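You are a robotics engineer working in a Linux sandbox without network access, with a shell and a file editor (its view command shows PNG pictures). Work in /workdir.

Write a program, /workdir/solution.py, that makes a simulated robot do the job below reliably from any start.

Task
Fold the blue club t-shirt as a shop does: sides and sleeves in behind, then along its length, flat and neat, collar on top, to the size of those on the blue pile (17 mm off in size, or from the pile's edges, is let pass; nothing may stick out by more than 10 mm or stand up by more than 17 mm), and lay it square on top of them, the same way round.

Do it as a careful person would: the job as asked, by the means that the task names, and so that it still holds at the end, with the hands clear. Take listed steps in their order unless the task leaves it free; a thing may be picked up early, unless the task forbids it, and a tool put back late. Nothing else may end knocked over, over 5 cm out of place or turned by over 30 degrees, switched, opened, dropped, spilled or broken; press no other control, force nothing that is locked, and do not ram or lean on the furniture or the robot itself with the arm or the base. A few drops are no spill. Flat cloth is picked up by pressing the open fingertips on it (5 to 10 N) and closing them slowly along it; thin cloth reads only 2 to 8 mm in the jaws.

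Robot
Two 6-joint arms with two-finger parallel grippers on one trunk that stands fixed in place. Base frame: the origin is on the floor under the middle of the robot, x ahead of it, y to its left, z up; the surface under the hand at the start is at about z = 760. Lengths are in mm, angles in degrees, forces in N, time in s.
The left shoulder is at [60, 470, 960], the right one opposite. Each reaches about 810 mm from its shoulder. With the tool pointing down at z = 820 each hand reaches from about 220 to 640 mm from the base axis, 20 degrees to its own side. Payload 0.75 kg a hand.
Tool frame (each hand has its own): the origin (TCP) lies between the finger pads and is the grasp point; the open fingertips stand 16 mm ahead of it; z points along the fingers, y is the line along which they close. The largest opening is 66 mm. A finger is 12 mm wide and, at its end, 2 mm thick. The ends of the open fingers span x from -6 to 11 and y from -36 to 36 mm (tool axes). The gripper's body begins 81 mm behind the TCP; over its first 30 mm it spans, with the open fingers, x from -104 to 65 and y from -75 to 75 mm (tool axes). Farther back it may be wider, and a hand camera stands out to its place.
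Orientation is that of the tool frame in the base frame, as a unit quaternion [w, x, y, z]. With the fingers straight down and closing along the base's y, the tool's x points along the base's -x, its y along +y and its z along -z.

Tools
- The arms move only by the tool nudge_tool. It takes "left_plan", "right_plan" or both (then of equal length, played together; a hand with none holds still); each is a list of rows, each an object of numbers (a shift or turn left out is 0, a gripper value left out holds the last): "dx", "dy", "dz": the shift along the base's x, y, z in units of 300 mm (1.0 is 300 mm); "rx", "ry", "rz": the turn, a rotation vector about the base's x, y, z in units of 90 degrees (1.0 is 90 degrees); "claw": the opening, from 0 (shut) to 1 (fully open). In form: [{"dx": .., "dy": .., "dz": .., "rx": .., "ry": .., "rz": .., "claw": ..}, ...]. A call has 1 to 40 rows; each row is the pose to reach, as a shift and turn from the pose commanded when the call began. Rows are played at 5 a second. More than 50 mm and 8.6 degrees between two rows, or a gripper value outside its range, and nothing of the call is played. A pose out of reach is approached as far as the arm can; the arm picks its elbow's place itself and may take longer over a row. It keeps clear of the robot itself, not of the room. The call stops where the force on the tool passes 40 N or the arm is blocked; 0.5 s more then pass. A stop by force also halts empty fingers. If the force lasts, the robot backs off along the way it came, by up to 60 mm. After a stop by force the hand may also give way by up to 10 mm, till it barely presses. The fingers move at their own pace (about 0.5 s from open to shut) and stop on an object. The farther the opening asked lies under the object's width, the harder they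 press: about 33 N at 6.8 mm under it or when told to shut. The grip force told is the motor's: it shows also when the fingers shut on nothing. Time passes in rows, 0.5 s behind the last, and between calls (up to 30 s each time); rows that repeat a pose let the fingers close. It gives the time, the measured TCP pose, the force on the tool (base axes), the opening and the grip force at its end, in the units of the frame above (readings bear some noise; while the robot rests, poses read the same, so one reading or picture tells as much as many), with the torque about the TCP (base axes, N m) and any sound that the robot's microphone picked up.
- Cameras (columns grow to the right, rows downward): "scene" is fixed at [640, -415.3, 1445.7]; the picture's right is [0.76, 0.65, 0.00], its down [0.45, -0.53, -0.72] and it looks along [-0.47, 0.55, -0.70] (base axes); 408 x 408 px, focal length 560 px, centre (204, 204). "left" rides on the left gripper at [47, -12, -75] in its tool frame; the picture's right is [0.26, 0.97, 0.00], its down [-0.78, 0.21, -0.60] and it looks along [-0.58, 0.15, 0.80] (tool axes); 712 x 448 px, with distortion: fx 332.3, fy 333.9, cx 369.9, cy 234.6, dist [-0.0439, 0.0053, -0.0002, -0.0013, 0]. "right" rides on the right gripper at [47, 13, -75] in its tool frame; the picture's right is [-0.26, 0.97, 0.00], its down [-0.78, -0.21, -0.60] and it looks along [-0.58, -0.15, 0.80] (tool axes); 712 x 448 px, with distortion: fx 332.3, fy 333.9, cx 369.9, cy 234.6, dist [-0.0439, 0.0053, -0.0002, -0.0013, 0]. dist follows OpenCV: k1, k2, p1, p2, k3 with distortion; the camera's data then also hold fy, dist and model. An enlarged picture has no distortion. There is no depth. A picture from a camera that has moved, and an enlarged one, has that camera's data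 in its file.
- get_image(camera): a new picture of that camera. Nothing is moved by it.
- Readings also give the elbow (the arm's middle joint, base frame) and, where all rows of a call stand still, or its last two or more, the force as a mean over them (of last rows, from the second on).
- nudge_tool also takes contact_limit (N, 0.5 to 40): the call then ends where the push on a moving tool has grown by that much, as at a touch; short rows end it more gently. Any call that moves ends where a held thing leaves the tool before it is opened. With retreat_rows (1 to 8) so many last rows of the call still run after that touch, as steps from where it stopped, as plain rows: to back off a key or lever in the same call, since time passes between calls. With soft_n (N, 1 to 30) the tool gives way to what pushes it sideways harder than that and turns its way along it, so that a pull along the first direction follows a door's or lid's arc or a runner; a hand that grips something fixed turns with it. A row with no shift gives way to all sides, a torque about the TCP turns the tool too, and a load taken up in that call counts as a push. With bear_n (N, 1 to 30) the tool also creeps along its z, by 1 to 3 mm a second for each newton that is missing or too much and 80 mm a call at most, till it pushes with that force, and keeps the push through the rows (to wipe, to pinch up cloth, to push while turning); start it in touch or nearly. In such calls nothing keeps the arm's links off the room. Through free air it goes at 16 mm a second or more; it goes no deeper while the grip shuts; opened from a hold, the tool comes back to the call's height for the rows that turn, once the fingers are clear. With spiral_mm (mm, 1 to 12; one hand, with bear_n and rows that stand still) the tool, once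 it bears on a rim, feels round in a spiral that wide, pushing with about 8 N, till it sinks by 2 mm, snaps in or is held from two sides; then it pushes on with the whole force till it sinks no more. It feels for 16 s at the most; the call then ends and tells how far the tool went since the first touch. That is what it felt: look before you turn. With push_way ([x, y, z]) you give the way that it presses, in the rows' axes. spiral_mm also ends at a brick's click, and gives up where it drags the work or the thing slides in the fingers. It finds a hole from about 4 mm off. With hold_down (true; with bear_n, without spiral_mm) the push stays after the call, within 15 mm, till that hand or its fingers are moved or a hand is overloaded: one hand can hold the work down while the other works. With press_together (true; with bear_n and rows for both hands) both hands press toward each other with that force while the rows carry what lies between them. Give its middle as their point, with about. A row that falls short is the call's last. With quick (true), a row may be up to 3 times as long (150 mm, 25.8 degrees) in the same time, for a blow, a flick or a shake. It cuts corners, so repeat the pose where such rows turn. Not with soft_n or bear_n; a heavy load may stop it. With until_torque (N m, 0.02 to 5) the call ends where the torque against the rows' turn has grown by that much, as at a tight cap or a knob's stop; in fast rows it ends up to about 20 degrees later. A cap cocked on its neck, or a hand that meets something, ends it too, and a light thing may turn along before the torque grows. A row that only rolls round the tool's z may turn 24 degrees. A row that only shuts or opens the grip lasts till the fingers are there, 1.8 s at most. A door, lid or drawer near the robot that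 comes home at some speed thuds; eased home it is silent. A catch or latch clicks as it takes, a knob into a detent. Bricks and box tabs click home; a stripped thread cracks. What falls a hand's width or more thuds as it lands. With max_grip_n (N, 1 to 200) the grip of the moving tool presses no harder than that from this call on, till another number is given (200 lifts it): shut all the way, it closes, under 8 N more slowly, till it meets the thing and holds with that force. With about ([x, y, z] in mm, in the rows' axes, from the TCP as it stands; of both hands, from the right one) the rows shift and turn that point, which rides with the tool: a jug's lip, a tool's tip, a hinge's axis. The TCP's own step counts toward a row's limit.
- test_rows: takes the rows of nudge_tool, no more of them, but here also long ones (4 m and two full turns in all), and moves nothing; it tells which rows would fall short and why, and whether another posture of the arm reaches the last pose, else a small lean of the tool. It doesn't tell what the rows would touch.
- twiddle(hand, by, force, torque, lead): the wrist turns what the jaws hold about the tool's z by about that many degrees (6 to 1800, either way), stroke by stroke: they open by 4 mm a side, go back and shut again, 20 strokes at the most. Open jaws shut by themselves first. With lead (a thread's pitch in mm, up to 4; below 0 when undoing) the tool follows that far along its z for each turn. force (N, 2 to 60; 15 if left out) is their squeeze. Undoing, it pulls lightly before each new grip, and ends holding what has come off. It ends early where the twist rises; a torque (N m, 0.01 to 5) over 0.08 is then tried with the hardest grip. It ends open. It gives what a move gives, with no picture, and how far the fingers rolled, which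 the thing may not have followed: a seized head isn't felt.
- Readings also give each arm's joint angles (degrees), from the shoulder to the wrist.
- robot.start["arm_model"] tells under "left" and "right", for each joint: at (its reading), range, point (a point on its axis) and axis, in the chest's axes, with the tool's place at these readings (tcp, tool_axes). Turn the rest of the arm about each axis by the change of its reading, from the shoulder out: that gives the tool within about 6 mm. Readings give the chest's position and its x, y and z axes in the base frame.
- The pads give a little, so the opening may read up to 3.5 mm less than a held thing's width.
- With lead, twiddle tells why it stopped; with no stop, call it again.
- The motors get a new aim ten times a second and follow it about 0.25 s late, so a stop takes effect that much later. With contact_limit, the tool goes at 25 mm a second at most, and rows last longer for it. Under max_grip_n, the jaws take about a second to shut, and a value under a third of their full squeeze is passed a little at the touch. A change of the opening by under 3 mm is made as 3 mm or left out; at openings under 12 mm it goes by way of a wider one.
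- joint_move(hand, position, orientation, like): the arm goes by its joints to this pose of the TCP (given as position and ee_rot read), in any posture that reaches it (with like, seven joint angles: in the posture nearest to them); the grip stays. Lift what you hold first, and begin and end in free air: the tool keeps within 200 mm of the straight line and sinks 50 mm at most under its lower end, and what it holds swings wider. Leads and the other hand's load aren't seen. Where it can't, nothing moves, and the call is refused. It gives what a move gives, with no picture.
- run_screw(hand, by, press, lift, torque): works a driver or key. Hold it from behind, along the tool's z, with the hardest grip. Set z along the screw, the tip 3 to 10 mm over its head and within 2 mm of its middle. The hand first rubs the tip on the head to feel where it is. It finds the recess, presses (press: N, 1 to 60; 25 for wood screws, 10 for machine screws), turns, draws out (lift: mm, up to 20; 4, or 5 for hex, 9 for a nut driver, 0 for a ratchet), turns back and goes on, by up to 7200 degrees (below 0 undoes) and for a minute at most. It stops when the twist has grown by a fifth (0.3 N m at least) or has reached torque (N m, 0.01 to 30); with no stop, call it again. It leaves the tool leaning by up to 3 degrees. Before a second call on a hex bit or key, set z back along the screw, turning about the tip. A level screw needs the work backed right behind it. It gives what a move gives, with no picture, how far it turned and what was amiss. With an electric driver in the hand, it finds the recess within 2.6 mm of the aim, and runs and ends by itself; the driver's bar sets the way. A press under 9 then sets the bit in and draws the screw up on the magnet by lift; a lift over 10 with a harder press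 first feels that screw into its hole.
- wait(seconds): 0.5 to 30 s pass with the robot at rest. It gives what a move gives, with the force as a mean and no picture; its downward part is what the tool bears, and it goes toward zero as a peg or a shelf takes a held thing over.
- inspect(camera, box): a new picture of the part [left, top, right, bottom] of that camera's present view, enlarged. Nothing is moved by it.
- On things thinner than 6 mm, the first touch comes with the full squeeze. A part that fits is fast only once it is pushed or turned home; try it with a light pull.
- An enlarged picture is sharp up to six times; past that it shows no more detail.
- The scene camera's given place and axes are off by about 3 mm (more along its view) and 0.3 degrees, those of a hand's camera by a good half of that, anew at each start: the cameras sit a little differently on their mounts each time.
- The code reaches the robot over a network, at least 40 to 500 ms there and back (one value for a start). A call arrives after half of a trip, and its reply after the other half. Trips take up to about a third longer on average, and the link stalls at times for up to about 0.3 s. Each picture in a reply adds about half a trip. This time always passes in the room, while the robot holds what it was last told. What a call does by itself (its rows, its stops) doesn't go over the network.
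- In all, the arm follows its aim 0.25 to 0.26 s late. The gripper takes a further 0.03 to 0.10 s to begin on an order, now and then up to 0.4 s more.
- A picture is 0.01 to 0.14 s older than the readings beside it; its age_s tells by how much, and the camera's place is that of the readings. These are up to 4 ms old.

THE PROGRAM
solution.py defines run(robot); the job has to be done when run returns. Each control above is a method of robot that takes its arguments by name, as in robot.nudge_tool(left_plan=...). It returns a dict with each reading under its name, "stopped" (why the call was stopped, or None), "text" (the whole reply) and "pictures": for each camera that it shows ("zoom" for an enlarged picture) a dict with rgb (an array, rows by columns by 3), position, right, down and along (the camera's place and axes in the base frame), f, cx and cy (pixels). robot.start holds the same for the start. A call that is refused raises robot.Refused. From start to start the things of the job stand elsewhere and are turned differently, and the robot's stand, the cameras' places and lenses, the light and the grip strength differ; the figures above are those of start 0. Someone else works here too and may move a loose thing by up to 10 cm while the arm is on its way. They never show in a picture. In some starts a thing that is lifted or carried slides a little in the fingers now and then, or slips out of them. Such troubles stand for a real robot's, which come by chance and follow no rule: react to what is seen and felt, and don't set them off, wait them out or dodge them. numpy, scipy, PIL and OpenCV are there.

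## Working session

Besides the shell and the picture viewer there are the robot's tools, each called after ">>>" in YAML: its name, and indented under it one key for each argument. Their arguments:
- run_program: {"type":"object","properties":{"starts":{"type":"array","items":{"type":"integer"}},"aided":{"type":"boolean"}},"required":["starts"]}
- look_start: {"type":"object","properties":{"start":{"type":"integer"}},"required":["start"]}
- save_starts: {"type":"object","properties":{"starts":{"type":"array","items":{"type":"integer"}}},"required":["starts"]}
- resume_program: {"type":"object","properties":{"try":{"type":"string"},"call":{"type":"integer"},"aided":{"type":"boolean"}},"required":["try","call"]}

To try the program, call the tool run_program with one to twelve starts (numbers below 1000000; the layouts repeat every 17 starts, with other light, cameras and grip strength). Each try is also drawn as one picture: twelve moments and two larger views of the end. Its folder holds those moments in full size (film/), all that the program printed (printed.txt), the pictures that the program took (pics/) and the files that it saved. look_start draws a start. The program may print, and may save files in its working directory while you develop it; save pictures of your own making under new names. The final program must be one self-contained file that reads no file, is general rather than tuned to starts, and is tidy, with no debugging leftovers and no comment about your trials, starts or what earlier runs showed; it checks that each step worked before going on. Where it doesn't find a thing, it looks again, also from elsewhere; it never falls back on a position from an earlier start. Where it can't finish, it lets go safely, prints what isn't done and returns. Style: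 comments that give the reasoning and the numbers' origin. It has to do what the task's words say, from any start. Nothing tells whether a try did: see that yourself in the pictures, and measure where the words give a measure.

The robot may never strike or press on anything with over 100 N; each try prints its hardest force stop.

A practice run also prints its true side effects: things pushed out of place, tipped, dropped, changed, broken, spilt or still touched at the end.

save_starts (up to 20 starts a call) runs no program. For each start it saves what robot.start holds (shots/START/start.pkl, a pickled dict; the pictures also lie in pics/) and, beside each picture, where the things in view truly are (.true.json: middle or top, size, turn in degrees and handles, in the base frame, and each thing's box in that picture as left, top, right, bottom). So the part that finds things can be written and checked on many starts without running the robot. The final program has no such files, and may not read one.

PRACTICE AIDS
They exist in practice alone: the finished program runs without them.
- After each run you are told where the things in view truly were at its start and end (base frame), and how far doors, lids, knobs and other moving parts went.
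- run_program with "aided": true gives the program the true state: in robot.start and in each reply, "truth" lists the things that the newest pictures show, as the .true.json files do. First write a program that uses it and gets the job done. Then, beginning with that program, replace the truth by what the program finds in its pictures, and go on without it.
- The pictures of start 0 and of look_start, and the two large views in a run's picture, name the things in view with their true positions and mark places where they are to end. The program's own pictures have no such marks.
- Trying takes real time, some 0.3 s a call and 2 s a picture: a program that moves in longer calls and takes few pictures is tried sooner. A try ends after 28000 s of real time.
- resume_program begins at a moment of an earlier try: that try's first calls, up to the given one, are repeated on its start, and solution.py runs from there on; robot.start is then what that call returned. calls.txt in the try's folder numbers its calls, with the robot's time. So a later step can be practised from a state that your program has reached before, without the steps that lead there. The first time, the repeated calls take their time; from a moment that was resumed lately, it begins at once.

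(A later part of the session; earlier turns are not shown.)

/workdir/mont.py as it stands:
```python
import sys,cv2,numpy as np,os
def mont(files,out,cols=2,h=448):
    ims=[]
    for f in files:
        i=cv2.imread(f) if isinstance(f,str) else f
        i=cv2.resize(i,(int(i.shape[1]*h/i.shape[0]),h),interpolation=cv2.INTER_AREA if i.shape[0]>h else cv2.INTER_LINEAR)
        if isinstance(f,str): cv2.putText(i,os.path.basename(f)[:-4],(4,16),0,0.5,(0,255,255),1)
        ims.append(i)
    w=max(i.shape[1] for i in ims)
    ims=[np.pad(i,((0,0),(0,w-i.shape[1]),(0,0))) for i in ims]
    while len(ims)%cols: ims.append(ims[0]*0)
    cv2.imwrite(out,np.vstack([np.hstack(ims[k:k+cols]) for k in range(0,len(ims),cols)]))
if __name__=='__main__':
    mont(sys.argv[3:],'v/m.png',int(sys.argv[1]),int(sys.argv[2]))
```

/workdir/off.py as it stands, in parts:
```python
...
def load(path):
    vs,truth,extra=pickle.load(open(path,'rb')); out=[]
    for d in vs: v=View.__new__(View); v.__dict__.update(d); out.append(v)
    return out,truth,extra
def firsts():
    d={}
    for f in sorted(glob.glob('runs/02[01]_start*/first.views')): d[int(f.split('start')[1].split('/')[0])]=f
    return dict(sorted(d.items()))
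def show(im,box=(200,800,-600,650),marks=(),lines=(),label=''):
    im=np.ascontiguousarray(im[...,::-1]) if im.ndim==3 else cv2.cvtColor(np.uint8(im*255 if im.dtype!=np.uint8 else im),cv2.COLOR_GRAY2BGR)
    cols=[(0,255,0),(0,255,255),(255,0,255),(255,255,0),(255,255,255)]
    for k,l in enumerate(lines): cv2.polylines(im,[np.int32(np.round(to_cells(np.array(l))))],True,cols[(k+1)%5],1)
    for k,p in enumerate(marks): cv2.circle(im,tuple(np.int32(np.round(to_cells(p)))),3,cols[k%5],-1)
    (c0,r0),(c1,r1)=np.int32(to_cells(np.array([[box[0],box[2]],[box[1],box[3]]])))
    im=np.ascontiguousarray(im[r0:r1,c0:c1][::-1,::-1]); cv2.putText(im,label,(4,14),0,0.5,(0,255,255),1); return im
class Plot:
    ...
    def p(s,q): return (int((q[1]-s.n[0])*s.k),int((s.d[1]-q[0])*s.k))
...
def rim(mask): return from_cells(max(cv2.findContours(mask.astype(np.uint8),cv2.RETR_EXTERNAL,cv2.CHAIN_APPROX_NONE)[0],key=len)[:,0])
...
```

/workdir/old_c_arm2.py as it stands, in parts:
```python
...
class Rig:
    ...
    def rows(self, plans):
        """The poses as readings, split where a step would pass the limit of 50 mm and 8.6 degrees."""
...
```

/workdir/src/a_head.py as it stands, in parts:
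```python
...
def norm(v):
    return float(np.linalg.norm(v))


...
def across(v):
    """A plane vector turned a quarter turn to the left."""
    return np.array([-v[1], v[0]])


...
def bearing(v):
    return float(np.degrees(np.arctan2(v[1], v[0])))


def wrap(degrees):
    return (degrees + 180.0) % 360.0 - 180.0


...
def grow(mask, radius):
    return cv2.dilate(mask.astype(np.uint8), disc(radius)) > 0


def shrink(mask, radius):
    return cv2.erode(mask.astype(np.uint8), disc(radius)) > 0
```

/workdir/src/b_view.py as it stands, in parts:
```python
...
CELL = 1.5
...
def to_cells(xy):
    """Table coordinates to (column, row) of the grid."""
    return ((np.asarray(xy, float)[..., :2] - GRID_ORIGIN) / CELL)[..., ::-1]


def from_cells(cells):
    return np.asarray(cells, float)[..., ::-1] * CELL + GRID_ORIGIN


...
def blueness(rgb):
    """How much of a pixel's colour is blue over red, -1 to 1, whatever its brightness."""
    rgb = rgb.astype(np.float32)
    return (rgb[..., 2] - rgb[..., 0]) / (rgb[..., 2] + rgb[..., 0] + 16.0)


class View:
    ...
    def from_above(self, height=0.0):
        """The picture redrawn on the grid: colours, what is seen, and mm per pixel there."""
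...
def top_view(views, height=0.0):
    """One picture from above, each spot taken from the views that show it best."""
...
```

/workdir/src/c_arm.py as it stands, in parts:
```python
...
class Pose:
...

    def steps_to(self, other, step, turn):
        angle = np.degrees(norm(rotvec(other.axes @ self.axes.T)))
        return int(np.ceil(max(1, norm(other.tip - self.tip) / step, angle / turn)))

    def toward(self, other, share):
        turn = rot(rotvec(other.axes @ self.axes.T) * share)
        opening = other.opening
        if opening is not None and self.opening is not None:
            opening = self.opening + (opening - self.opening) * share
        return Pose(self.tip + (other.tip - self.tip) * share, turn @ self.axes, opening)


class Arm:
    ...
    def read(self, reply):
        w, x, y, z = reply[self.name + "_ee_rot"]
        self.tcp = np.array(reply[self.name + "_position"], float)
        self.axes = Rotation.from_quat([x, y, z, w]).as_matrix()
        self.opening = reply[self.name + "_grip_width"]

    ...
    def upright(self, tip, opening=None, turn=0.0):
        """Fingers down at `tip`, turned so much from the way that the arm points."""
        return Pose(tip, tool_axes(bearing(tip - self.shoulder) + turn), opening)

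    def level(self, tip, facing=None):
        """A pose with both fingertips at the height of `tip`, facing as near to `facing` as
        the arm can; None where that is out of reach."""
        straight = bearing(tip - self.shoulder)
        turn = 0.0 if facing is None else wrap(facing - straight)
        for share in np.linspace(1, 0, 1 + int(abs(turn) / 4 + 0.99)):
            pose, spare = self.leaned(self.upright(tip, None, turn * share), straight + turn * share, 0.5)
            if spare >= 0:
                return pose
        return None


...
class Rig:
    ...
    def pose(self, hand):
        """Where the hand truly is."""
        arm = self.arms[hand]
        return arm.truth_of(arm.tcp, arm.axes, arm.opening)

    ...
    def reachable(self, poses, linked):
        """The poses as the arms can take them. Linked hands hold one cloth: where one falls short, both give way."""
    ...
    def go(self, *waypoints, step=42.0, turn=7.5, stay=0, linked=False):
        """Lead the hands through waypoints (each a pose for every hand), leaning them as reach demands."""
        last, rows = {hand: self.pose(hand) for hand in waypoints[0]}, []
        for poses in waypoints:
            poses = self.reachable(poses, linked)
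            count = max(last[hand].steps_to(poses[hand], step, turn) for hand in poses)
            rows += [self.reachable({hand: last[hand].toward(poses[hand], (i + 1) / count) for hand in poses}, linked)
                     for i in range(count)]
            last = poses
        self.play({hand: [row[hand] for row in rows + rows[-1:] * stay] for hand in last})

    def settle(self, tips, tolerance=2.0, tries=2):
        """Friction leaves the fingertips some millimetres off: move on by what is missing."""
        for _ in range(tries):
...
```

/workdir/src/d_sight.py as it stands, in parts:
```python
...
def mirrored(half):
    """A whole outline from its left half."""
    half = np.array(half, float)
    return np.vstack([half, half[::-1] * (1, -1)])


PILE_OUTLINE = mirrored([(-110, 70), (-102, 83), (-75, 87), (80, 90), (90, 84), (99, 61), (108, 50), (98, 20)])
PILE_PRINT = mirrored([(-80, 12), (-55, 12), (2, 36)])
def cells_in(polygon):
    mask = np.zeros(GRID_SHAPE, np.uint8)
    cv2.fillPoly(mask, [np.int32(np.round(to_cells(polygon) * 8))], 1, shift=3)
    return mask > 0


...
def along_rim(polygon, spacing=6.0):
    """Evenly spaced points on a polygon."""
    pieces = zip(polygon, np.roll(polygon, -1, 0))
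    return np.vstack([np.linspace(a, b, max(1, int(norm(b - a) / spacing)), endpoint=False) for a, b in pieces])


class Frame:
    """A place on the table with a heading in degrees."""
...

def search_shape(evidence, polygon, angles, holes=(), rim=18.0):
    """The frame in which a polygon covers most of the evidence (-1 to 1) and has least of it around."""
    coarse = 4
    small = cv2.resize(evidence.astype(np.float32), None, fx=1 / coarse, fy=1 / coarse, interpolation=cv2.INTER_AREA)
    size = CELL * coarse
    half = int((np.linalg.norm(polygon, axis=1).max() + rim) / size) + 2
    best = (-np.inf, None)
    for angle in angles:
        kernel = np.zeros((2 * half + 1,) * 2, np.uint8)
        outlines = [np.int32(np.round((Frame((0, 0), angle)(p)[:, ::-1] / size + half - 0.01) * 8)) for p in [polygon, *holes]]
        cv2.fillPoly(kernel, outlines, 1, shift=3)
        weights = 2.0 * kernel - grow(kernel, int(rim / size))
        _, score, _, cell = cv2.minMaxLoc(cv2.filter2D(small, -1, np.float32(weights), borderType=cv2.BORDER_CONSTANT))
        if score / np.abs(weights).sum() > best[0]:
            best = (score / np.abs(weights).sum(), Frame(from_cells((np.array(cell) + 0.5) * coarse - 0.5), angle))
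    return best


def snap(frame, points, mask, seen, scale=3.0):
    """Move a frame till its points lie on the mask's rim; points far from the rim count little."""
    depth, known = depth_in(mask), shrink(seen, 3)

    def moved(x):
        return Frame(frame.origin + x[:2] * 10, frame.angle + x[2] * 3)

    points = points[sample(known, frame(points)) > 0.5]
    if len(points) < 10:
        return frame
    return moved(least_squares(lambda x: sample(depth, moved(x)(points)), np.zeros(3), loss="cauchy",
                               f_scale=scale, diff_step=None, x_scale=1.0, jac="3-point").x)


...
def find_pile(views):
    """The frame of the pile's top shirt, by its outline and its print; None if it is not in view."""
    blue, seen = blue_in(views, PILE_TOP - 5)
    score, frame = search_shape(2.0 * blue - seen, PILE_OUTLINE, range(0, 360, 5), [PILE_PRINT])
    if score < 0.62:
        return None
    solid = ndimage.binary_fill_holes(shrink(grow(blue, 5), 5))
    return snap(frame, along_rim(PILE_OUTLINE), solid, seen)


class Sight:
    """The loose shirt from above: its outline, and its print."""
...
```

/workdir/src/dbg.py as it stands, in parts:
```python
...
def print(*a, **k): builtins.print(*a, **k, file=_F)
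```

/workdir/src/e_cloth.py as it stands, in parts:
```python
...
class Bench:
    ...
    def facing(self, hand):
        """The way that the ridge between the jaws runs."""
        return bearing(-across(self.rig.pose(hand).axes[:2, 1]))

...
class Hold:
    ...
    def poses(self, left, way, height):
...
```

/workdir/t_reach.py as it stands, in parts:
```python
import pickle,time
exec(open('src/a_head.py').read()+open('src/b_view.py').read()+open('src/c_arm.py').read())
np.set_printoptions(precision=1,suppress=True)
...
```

View /workdir/v/p.png

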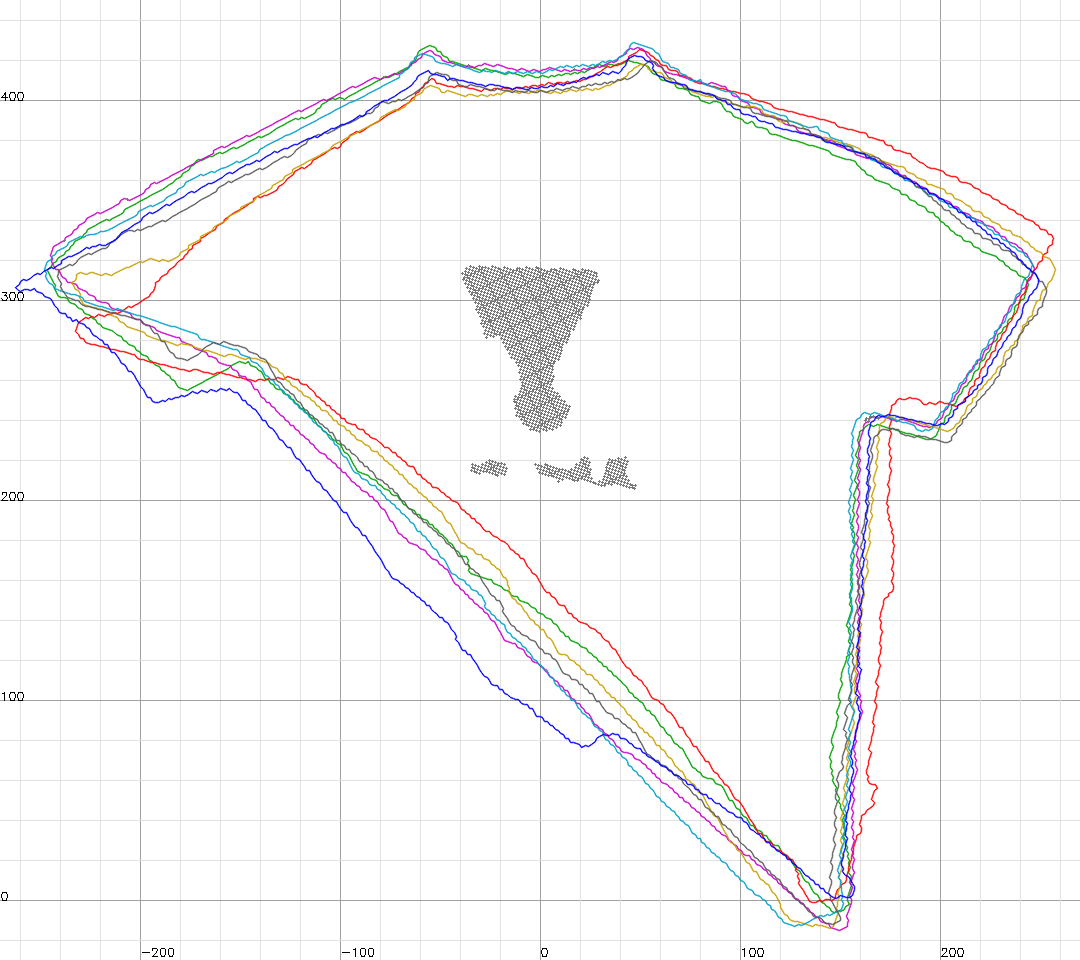

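```bash
cd /workdir && python3 - <<'E'
s=open('src/c_arm.py').read()
s=s.replace('''    def steps_to(self, other, step, turn):''','''    def facing(self):
        """The way that a ridge of cloth between the jaws runs, in degrees."""
        return bearing(-across(self.axes[:2, 1]))

    def steps_to(self, other, step, turn):''')
s=s.replace('''    def level(self, tip, facing=None):''','''    def halfway(self, first, second):
        """The pose between two others. The wrist can't roll round by the back, so it takes the long way."""
        middle = first.toward(second, 0.5)
        turns = [wrap(pose.facing() - bearing(pose.tip - self.shoulder)) for pose in (first, second)]
        return self.upright(middle.tip, middle.opening, np.mean(turns)) if np.ptp(turns) > 130 else middle

    def level(self, tip, facing=None):''')
s=s.replace('''            poses = self.reachable(poses, linked)
            count = max(last[hand].steps_to(poses[hand], step, turn) for hand in poses)
            rows += [self.reachable({hand: last[hand].toward(poses[hand], (i + 1) / count) for hand in poses}, linked)
                     for i in range(count)]
            last = poses
''','''            poses = self.reachable(poses, linked)
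            middle = {hand: self.arms[hand].halfway(last[hand], poses[hand]) for hand in poses}
            count = max(2 * middle[hand].steps_to(poses[hand], 2 * step, 2 * turn) for hand in poses)
            count = max(count, *(last[hand].steps_to(poses[hand], step, turn) for hand in poses))
            for share in np.linspace(0, 2, count + 1)[1:]:
                ends = (last, middle, share) if share < 1 else (middle, poses, share - 1)
                rows.append(self.reachable({h: ends[0][h].toward(ends[1][h], ends[2]) for h in poses}, linked))
            last = poses
''')
s=s.replace('''            count = max(2 * middle[hand].steps_to(poses[hand], 2 * step, 2 * turn) for hand in poses)
            count = max(count, *(last[hand].steps_to(poses[hand], step, turn) for hand in poses))
''','''            count = max(middle[hand].steps_to(poses[hand], step / 2, turn / 2) for hand in poses)
''')
open('src/c_arm.py','w').write(s)

s=open('src/d_sight.py').read()
old=s[s.index('def search_shape'):s.index('def snap')]
new='''def search_shape(evidence, inner, outer, holes=(), rim=18.0):
    """The frame in which `inner` covers most of the evidence (-1 to 1) and least of it lies round `outer`."""
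    coarse = 4
    small = cv2.resize(evidence.astype(np.float32), None, fx=1 / coarse, fy=1 / coarse, interpolation=cv2.INTER_AREA)
    size, middle = CELL * coarse, (outer.min(0) + outer.max(0)) / 2
    half = int((np.linalg.norm(outer - middle, axis=1).max() + rim) / size) + 2

    def drawn(polygons, angle):
        outlines = [Frame((0, 0), angle)(polygon - middle)[:, ::-1] / size + half for polygon in polygons]
        return cv2.fillPoly(np.zeros((2 * half + 1,) * 2, np.uint8), [np.int32(np.round(o * 8)) for o in outlines], 1, shift=3)

    best = (-np.inf, None)
    for angle in range(0, 360, 4):
        most = drawn([outer, *holes], angle)
        weights = np.float32(drawn([inner, *holes], angle)) + most - grow(most, int(rim / size))
        _, score, _, cell = cv2.minMaxLoc(cv2.filter2D(small, -1, weights, borderType=cv2.BORDER_CONSTANT))
        if score / np.abs(weights).sum() > best[0]:
            place = Frame(from_cells((np.array(cell) + 0.5) * coarse - 0.5), angle)
            best = (score / np.abs(weights).sum(), Frame(place(-middle), angle))
    return best


'''
s=s.replace(old,new)
s=s.replace("search_shape(2.0 * blue - seen, PILE_OUTLINE, range(0, 360, 5), [PILE_PRINT])","search_shape(2.0 * blue - seen, PILE_OUTLINE, PILE_OUTLINE, [PILE_PRINT])")
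s+='''

# The shirt as it lies flat, from the middle of its hem; measured on pictures of it.
SHIRT = mirrored([(0, 157), (242, 159), (236, 200), (315, 248), (372, 165), (408, 72), (424, 53), (412, 35)])
SHIRT_PRINT = mirrored([(200, 55), (228, 55), (322, 45)])
SHIRT_LENGTH, SHIRT_SIDE = 424.0, 157.0
SLEEVE_TIP = SHIRT[3]


def shoulder_line(n):
    """How far from the hem the shirt ends, so far from its middle."""
    return float(np.interp(abs(n), SHIRT[6:2:-1, 1], SHIRT[6:2:-1, 0]))


def cut(polygon, point, away):
    """What is left of a polygon when all beyond `point`, in the direction `away`, is taken off."""
    beyond = (polygon - point) @ np.asarray(away, float)
    kept = []
    for a, b, over_a, over_b in zip(polygon, np.roll(polygon, -1, 0), beyond, np.roll(beyond, -1)):
        if over_a <= 0:
            kept.append(a)
        if over_a * over_b < 0:
            kept.append(a + (b - a) * over_a / (over_a - over_b))
    return np.array(kept)


def between(left, right):
    """The shirt between two lines along it."""
    return cut(cut(SHIRT, (0, left), (0, 1)), (0, right), (0, -1))


class Lie:
    """One way in which the shirt may lie: cloth all over `inner`, none outside `outer`."""

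    def __init__(self, sight, inner, outer):
        _, frame = search_shape(2.0 * sight.cloth - sight.seen, inner, outer)
        points = along_rim(inner)
        sure = np.array([cv2.pointPolygonTest(np.float32(outer), tuple(p), True) < 1 for p in points])
        self.frame = frame = snap(frame, points[sure], sight.cloth, sight.seen)
        body = cells_in(frame(inner))
        wrong = (shrink(body, 4) & ~sight.cloth) | (sight.cloth & ~grow(cells_in(frame(outer)), 4))
        self.misfit = wrong.sum() / body.sum()
        # Only the front bears a print.
        self.front = (cells_in(frame(SHIRT_PRINT)) & sight.cloth & ~sight.blue).sum() * CELL ** 2 > 200


def lying_flat(sight):
    """The body spread out; the sleeves may be bent in."""
    return Lie(sight, between(140, -140) if False else np.array([p for p in between(160, -160)]), SHIRT)


def lying_slant(sight, side):
    """Folded from a sleeve's tip to the hem's far corner; `side` (1 or -1) is that corner's, which lies flat."""
    inner, outer = (cut(SHIRT, (d, 0), (-0.75, -0.66 * side)) for d in (165, 60))
    inner = cut(inner, (0, -90 * side), (0, -side))
    return Lie(sight, inner, outer)
'''
s=s.replace("between(140, -140) if False else np.array([p for p in between(160, -160)])","between(158, -158)")
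open('src/d_sight.py','w').write(s)
E
cat > t4.py <<'E'
exec(open('off.py').read())
ims=[]
for f in sorted(glob.glob('runs/023_*/s3.views')):
    V,T,ex=load(f); s=Sight(V,Frame(*ex['pile']),4); t=time.time()
    L=[lying_flat(s),lying_slant(s,1),lying_slant(s,-1)]; print(f,[round(l.misfit,3) for l in L],[l.front for l in L],round(time.time()-t,1))
    b=min(L,key=lambda l:l.misfit); e=ex['edge']
    ims.append(show(top_view(V,4)[0],(e-40,e+540,-600,200),[],[rim(s.cloth),b.frame(SHIRT)]))
mont(ims,'v/m.png',4,330)
for k,f in firsts().items():
    V,T,ex=load(f); p=find_pile(V[-2:]+V[3:5]); print(k,p.origin,round(wrap(p.angle)),end='; ')
E
python3 t4.py
```

```text
runs/023_start0/s3.views [np.float64(0.245), np.float64(0.0), np.float64(0.274)] [np.True_, np.True_, np.True_] 3.4
runs/023_start1/s3.views [np.float64(0.252), np.float64(0.028), np.float64(0.203)] [np.True_, np.True_, np.False_] 3.5
runs/023_start12/s3.views [np.float64(0.26), np.float64(0.003), np.float64(0.22)] [np.True_, np.True_, np.True_] 3.4
runs/023_start13/s3.views [np.float64(0.245), np.float64(0.004), np.float64(0.173)] [np.True_, np.True_, np.True_] 3.4
runs/023_start14/s3.views [np.float64(1.477), np.float64(0.339), np.float64(0.374)] [np.False_, np.False_, np.False_] 3.4
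runs/023_start15/s3.views [np.float64(0.194), np.float64(0.002), np.float64(0.191)] [np.True_, np.True_, np.True_] 3.5
runs/023_start16/s3.views [np.float64(0.493), np.float64(0.394), np.float64(0.311)] [np.False_, np.False_, np.False_] 3.4
runs/023_start3/s3.views [np.float64(0.269), np.float64(0.01), np.float64(0.19)] [np.True_, np.True_, np.True_] 3.3
runs/023_start5/s3.views [np.float64(0.518), np.float64(0.531), np.float64(0.346)] [np.False_, np.True_, np.False_] 3.4
runs/023_start7/s3.views [np.float64(0.232), np.float64(0.002), np.float64(0.332)] [np.True_, np.True_, np.True_] 3.4
runs/023_start8/s3.views [np.float64(0.269), np.float64(0.009), np.float64(0.182)] [np.True_, np.True_, np.True_] 3.4
runs/023_start9/s3.views [np.float64(1.447), np.float64(0.413), np.float64(0.358)] [np.False_, np.False_, np.True_] 3.4
0 [568.2 215.2] 0; 1 [441.7 361.2] 29; 2 [499.4 414.7] 25; 3 [432.7 396.2] 1; 4 [464.9 292. ] -28; 5 [489.  452.2] 4; 6 [423.4 359.4] -2; 7 [474. 196.] -14; 8 [513.9 263.8] 17; 9 [471.2 309.7] -24; 10 [500.8 252.5] -6; 11 [480.  356.9] 14; 12 [482.5 259.6] 19; 13 [586.3 357. ] 26; 14 [572.  222.4] -16; 15 [559.4 255.3] -6; 16 [524.9 239.2] -27; 
```

View /workdir/v/m.png

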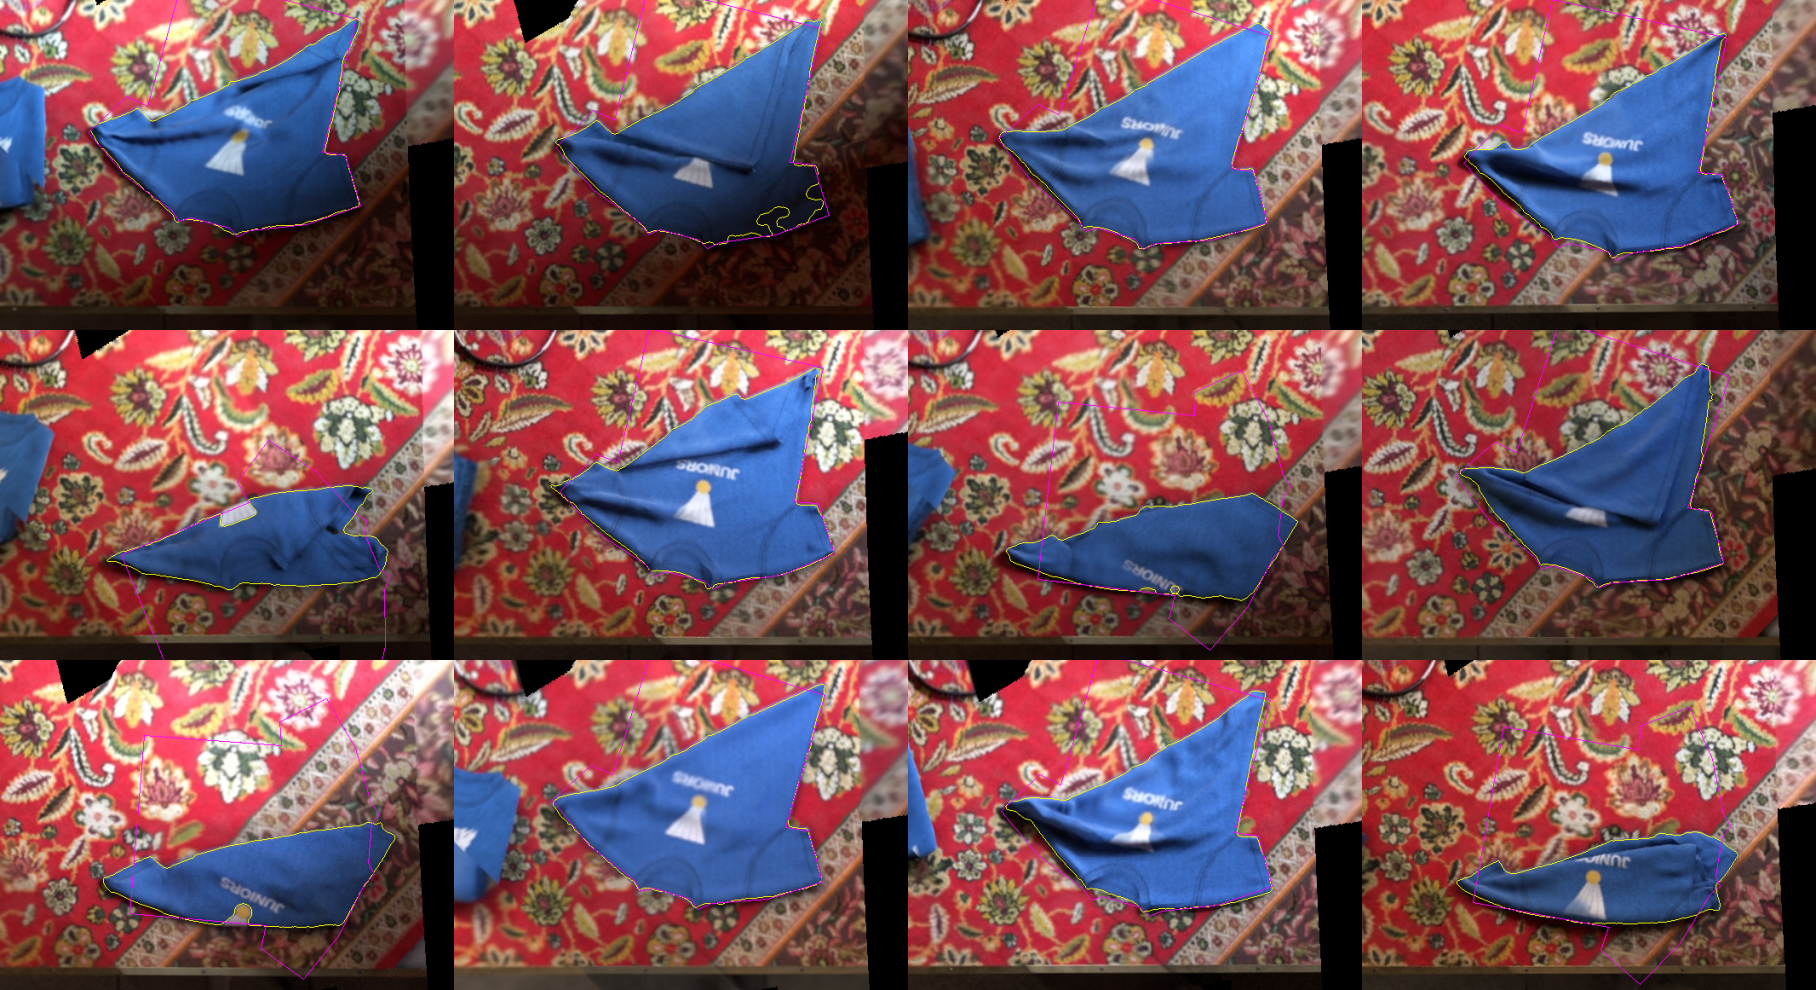

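```bash
cd /workdir && cat > t5.py <<'E'
exec(open('off.py').read())
V,T,ex=load('runs/023_start1/s3.views'); ims=[]
for v in V:
    c,seen,co=v.from_above(4); sm=cv2.GaussianBlur(c,(0,0),0.8); t=blueness(sm)
    for p in ((390,-420),(400,-380),(440,-430),(330,-420),(500,-470),(500,-200)): 
        q=np.int32(to_cells(np.array(p))); print(v.camera,p,sm[q[1],q[0]],round(float(t[q[1],q[0]]),2),round(float(co[q[1],q[0]]),2))
    ims.append(show(np.uint8(np.clip(c*3.0,0,255)),(230,700,-560,60))); ims.append(show(np.uint8(np.clip(128+t*400,0,255)),(230,700,-560,60)))
mont(ims,'v/m.png',2,450)
E
python3 t5.py
```

```text
left (390, -420) [5 1 2] -0.13 2.55
left (400, -380) [5 2 2] -0.13 2.46
left (440, -430) [52 33 28] -0.25 2.71
left (330, -420) [42 25 22] -0.25 2.4
left (500, -470) [43 23 17] -0.34 3.0
left (500, -200) [ 50  80 132] 0.41 2.21
right (390, -420) [16 17 28] 0.2 1.43
right (400, -380) [16 16 24] 0.14 1.51
right (440, -430) [15 14 21] 0.12 1.42
right (330, -420) [46 16  8] -0.54 1.43
right (500, -470) [60 31 22] -0.39 1.35
right (500, -200) [ 49  78 129] 0.41 1.86
```

View /workdir/v/m.png

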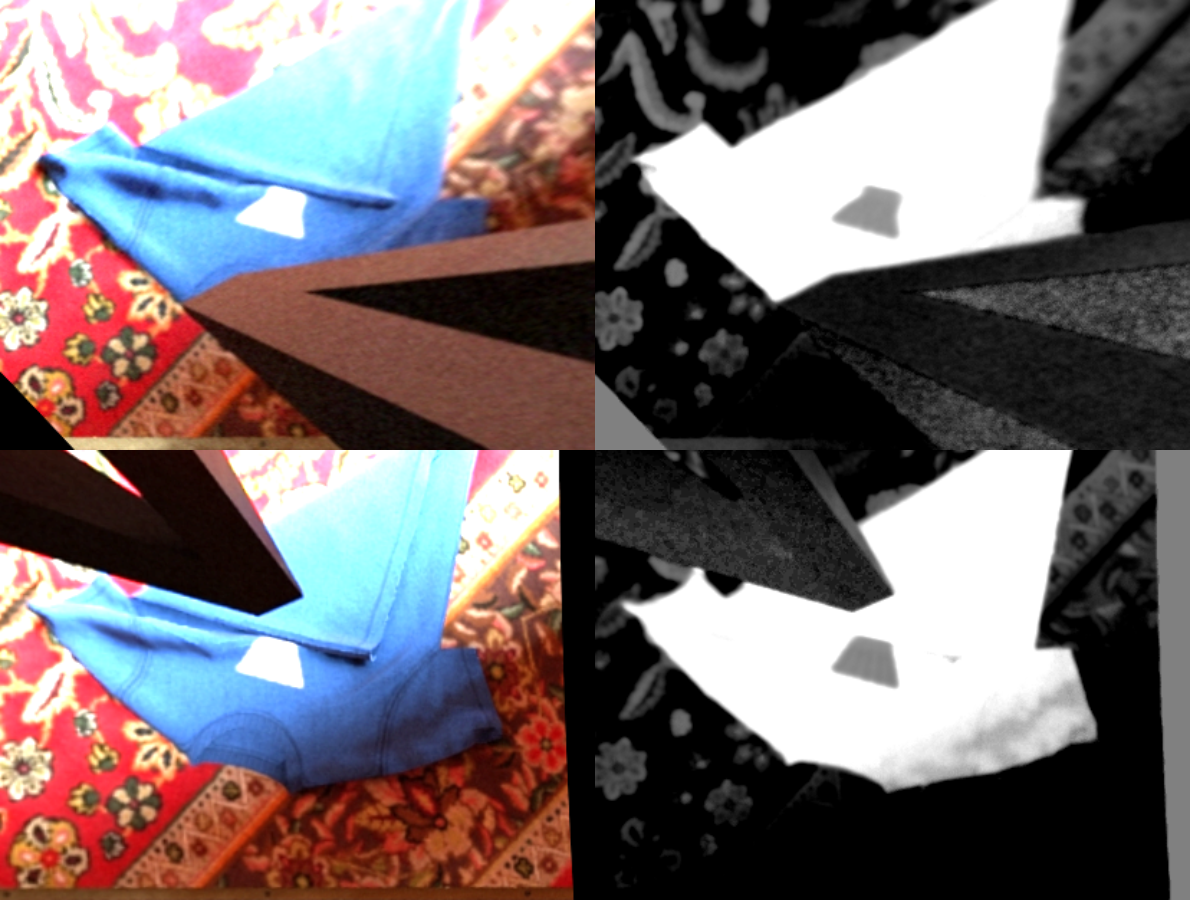

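```bash
cd /workdir && sed -n '/^def run/,$p' runs/017_start6/solution.py; grep -n "def push" -A25 runs/017_start6/solution.py; for s in 6 9 11; do grep -v "^   #" runs/017_start$s/log.txt | cut -c1-220; done
```

```text
def run(robot):
    rig=new_rig(robot); setup(rig); L=rig.arms['left']
    def see():
        p=rig.pose('left').tip
        c=pile_truth()[0][0] if pile_truth() else np.array([480,330])
        rig.go({'left':[U(rig,'left',[p[0],p[1],max(p[2],900)],66),Pose(at(c+[20,0],280),tool_axes(-10,-6),66)]}); rig.look('left'); T=pile_truth(); print('pile',T); return T[0]
    c,a,_,_=see()
    for side,dist,steer,lean in ((1,100,0,0),(-1,100,0,15),(1,90,-20,10),(-1,90,20,15)):
        u=heading(a); v=across(u)*side; f=bearing(-v)
        def P(c,a,gap,h): return L.leaned(Pose(at(c+across(heading(a))*side*(95+gap),h),tool_axes(a-90*side,lean),66))[0]
        rig.go({'left':[P(c,a,35,110),P(c,a,35,12)]}); rig.settle({'left':P(c,a,35,10).tip})
        path=[P(c,a,6,10)]; cc=c.copy(); aa=a
        for k in range(10):
            aa+=steer/10; cc=cc-across(heading(aa))*side*dist/10; path.append(P(cc,aa,6,10))
        rig.go({'left':path},step=10); rig.robot.get_image(camera='left'); print('wanted',cc,aa,'hand off',rig.pose('left').tip-path[-1].tip)
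        rig.go({'left':[P(cc,aa,30,12),P(cc,aa,35,110)]})
        c,a,_,_=see()
395:    def push_for(self, shift):
396-        """The change of aim (shift, turn) that truly moves the fingertips by `shift`, play included."""
397-        jacobian = self.jacobian(self.tcp, self.axes)[:, :3]
398-        levers = jacobian[:3] + np.cross(jacobian[3:].T, self.axes @ TIP).T
399-        turns = np.linalg.solve(levers.T @ levers + 30.0 ** 2 * np.eye(3), levers.T @ shift)
400-        moving = np.abs(turns) * np.linalg.norm(levers, axis=0) > 0.7
401-        turns = (turns + PLAY * np.sign(turns) - self.strain) * moving
402-        return levers @ turns, rot(jacobian[3:] @ turns)
403-
404-    def note(self, view):
405-        """Learn from a located picture how far the tool is from its reading."""
406-        turn = view.axes @ view.told_axes.T
407-        shift = view.place + turn @ (self.tcp - view.told_place) - self.tcp
408-        scale = np.array([2.0] * 3 + [0.012] * 3)   # how well a picture tells it (mm, radians)
409-        rows = self.jacobian(self.tcp, self.axes) / scale[:, None]
410-        self.sightings.append((self.tcp, self.moves, rows.T @ rows, rows.T @ (np.r_[shift, rotvec(turn)] / scale)))
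411-
412-    def error(self, tcp, axes):
413-        """Shift and turn from reading to truth, as joint offsets fitted to near and recent sightings."""
414-        if not self.sightings:
415-            return np.zeros(6)
416-        places, moves, normals, sides = map(np.array, zip(*self.sightings[-40:]))
417-        weights = (0.5 + np.linalg.norm(places - tcp, axis=1) / 100 + 0.3 * np.minimum(self.moves - moves, 3)) ** -2
418-        offsets = np.linalg.solve(np.eye(6) / 0.04 ** 2 + np.tensordot(weights, normals, 1), weights @ sides)
419-        return self.jacobian(tcp, axes) @ offsets
420-
pile [(array([427., 360.]), -2.0, 0, 791.0), (array([437., 360.]), -5.0, 0, 770.0)]
wanted [423.5 260.1] -2.0 hand off [-6.   7.7  4. ]
pile [(array([419., 265.]), -4.0, 0, 791.0), (array([431., 267.]), -6.0, 0, 770.0)]
wanted [426.  364.8] -4.0 hand off [-6.1 -1.  -3.7]
pile [(array([427., 360.]), -4.0, 0, 791.0), (array([438., 353.]), -4.0, 0, 770.0)]
wanted [403.8 273.5] -24.0 hand off [-4.8  4.6  2.4]
pile [(array([409., 277.]), -27.0, 0, 791.0), (array([420., 278.]), -27.0, 0, 770.0)]
wanted [433.7 363.1] -7.0 hand off [-6.9 -1.6  1.5]
pile [(array([436., 356.]), -7.0, 0, 791.0), (array([451., 346.]), -8.0, 0, 770.0)]
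pile [(array([474., 309.]), -24.0, 0, 791.0), (array([483., 314.]), -26.0, 0, 770.0)]
wanted [433.3 217.6] -24.0 hand off [ 0.9 10.3 -0.8]
pile [(array([432., 224.]), -28.0, 0, 791.0), (array([444., 230.]), -29.0, 0, 770.0)]
wanted [478.9 312.3] -28.0 hand off [-6.3 -1.8 -4.5]
pile [(array([480., 305.]), -28.0, 0, 791.0), (array([486., 303.]), -28.0, 0, 770.0)]
wanted [423.6 235.4] -48.0 hand off [-3.   4.  -2.5]
pile [(array([423., 240.]), -52.0, 0, 791.0), (array([428., 234.]), -51.0, 0, 770.0)]
wanted [481.7 307.6] -32.0 hand off [-7.  -6.   5.2]
pile [(array([475., 301.]), -32.0, 0, 791.0), (array([481., 295.]), -32.0, 0, 770.0)]
pile [(array([484., 356.]), 14.0, 0, 791.0), (array([494., 369.]), 12.0, 0, 770.0)]
wanted [508.2 259. ] 14.0 hand off [-4.   9.   2.2]
pile [(array([508., 268.]), 13.0, 0, 791.0), (array([518., 283.]), 12.0, 0, 770.0)]
wanted [485.5 365.4] 13.0 hand off [ -8.  -10.6  -3.5]
pile [(array([482., 358.]), 14.0, 0, 791.0), (array([496., 361.]), 14.0, 0, 770.0)]
wanted [486.7 268.6] -6.0 hand off [-6.2  5.1  2.3]
pile [(array([491., 277.]), -8.0, 0, 791.0), (array([504., 271.]), -8.0, 0, 770.0)]
wanted [486.3 366.4] 12.0 hand off [-7.8 -8.7 -5.3]
pile [(array([484., 360.]), 12.0, 0, 791.0), (array([501., 366.]), 11.0, 0, 770.0)]
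```

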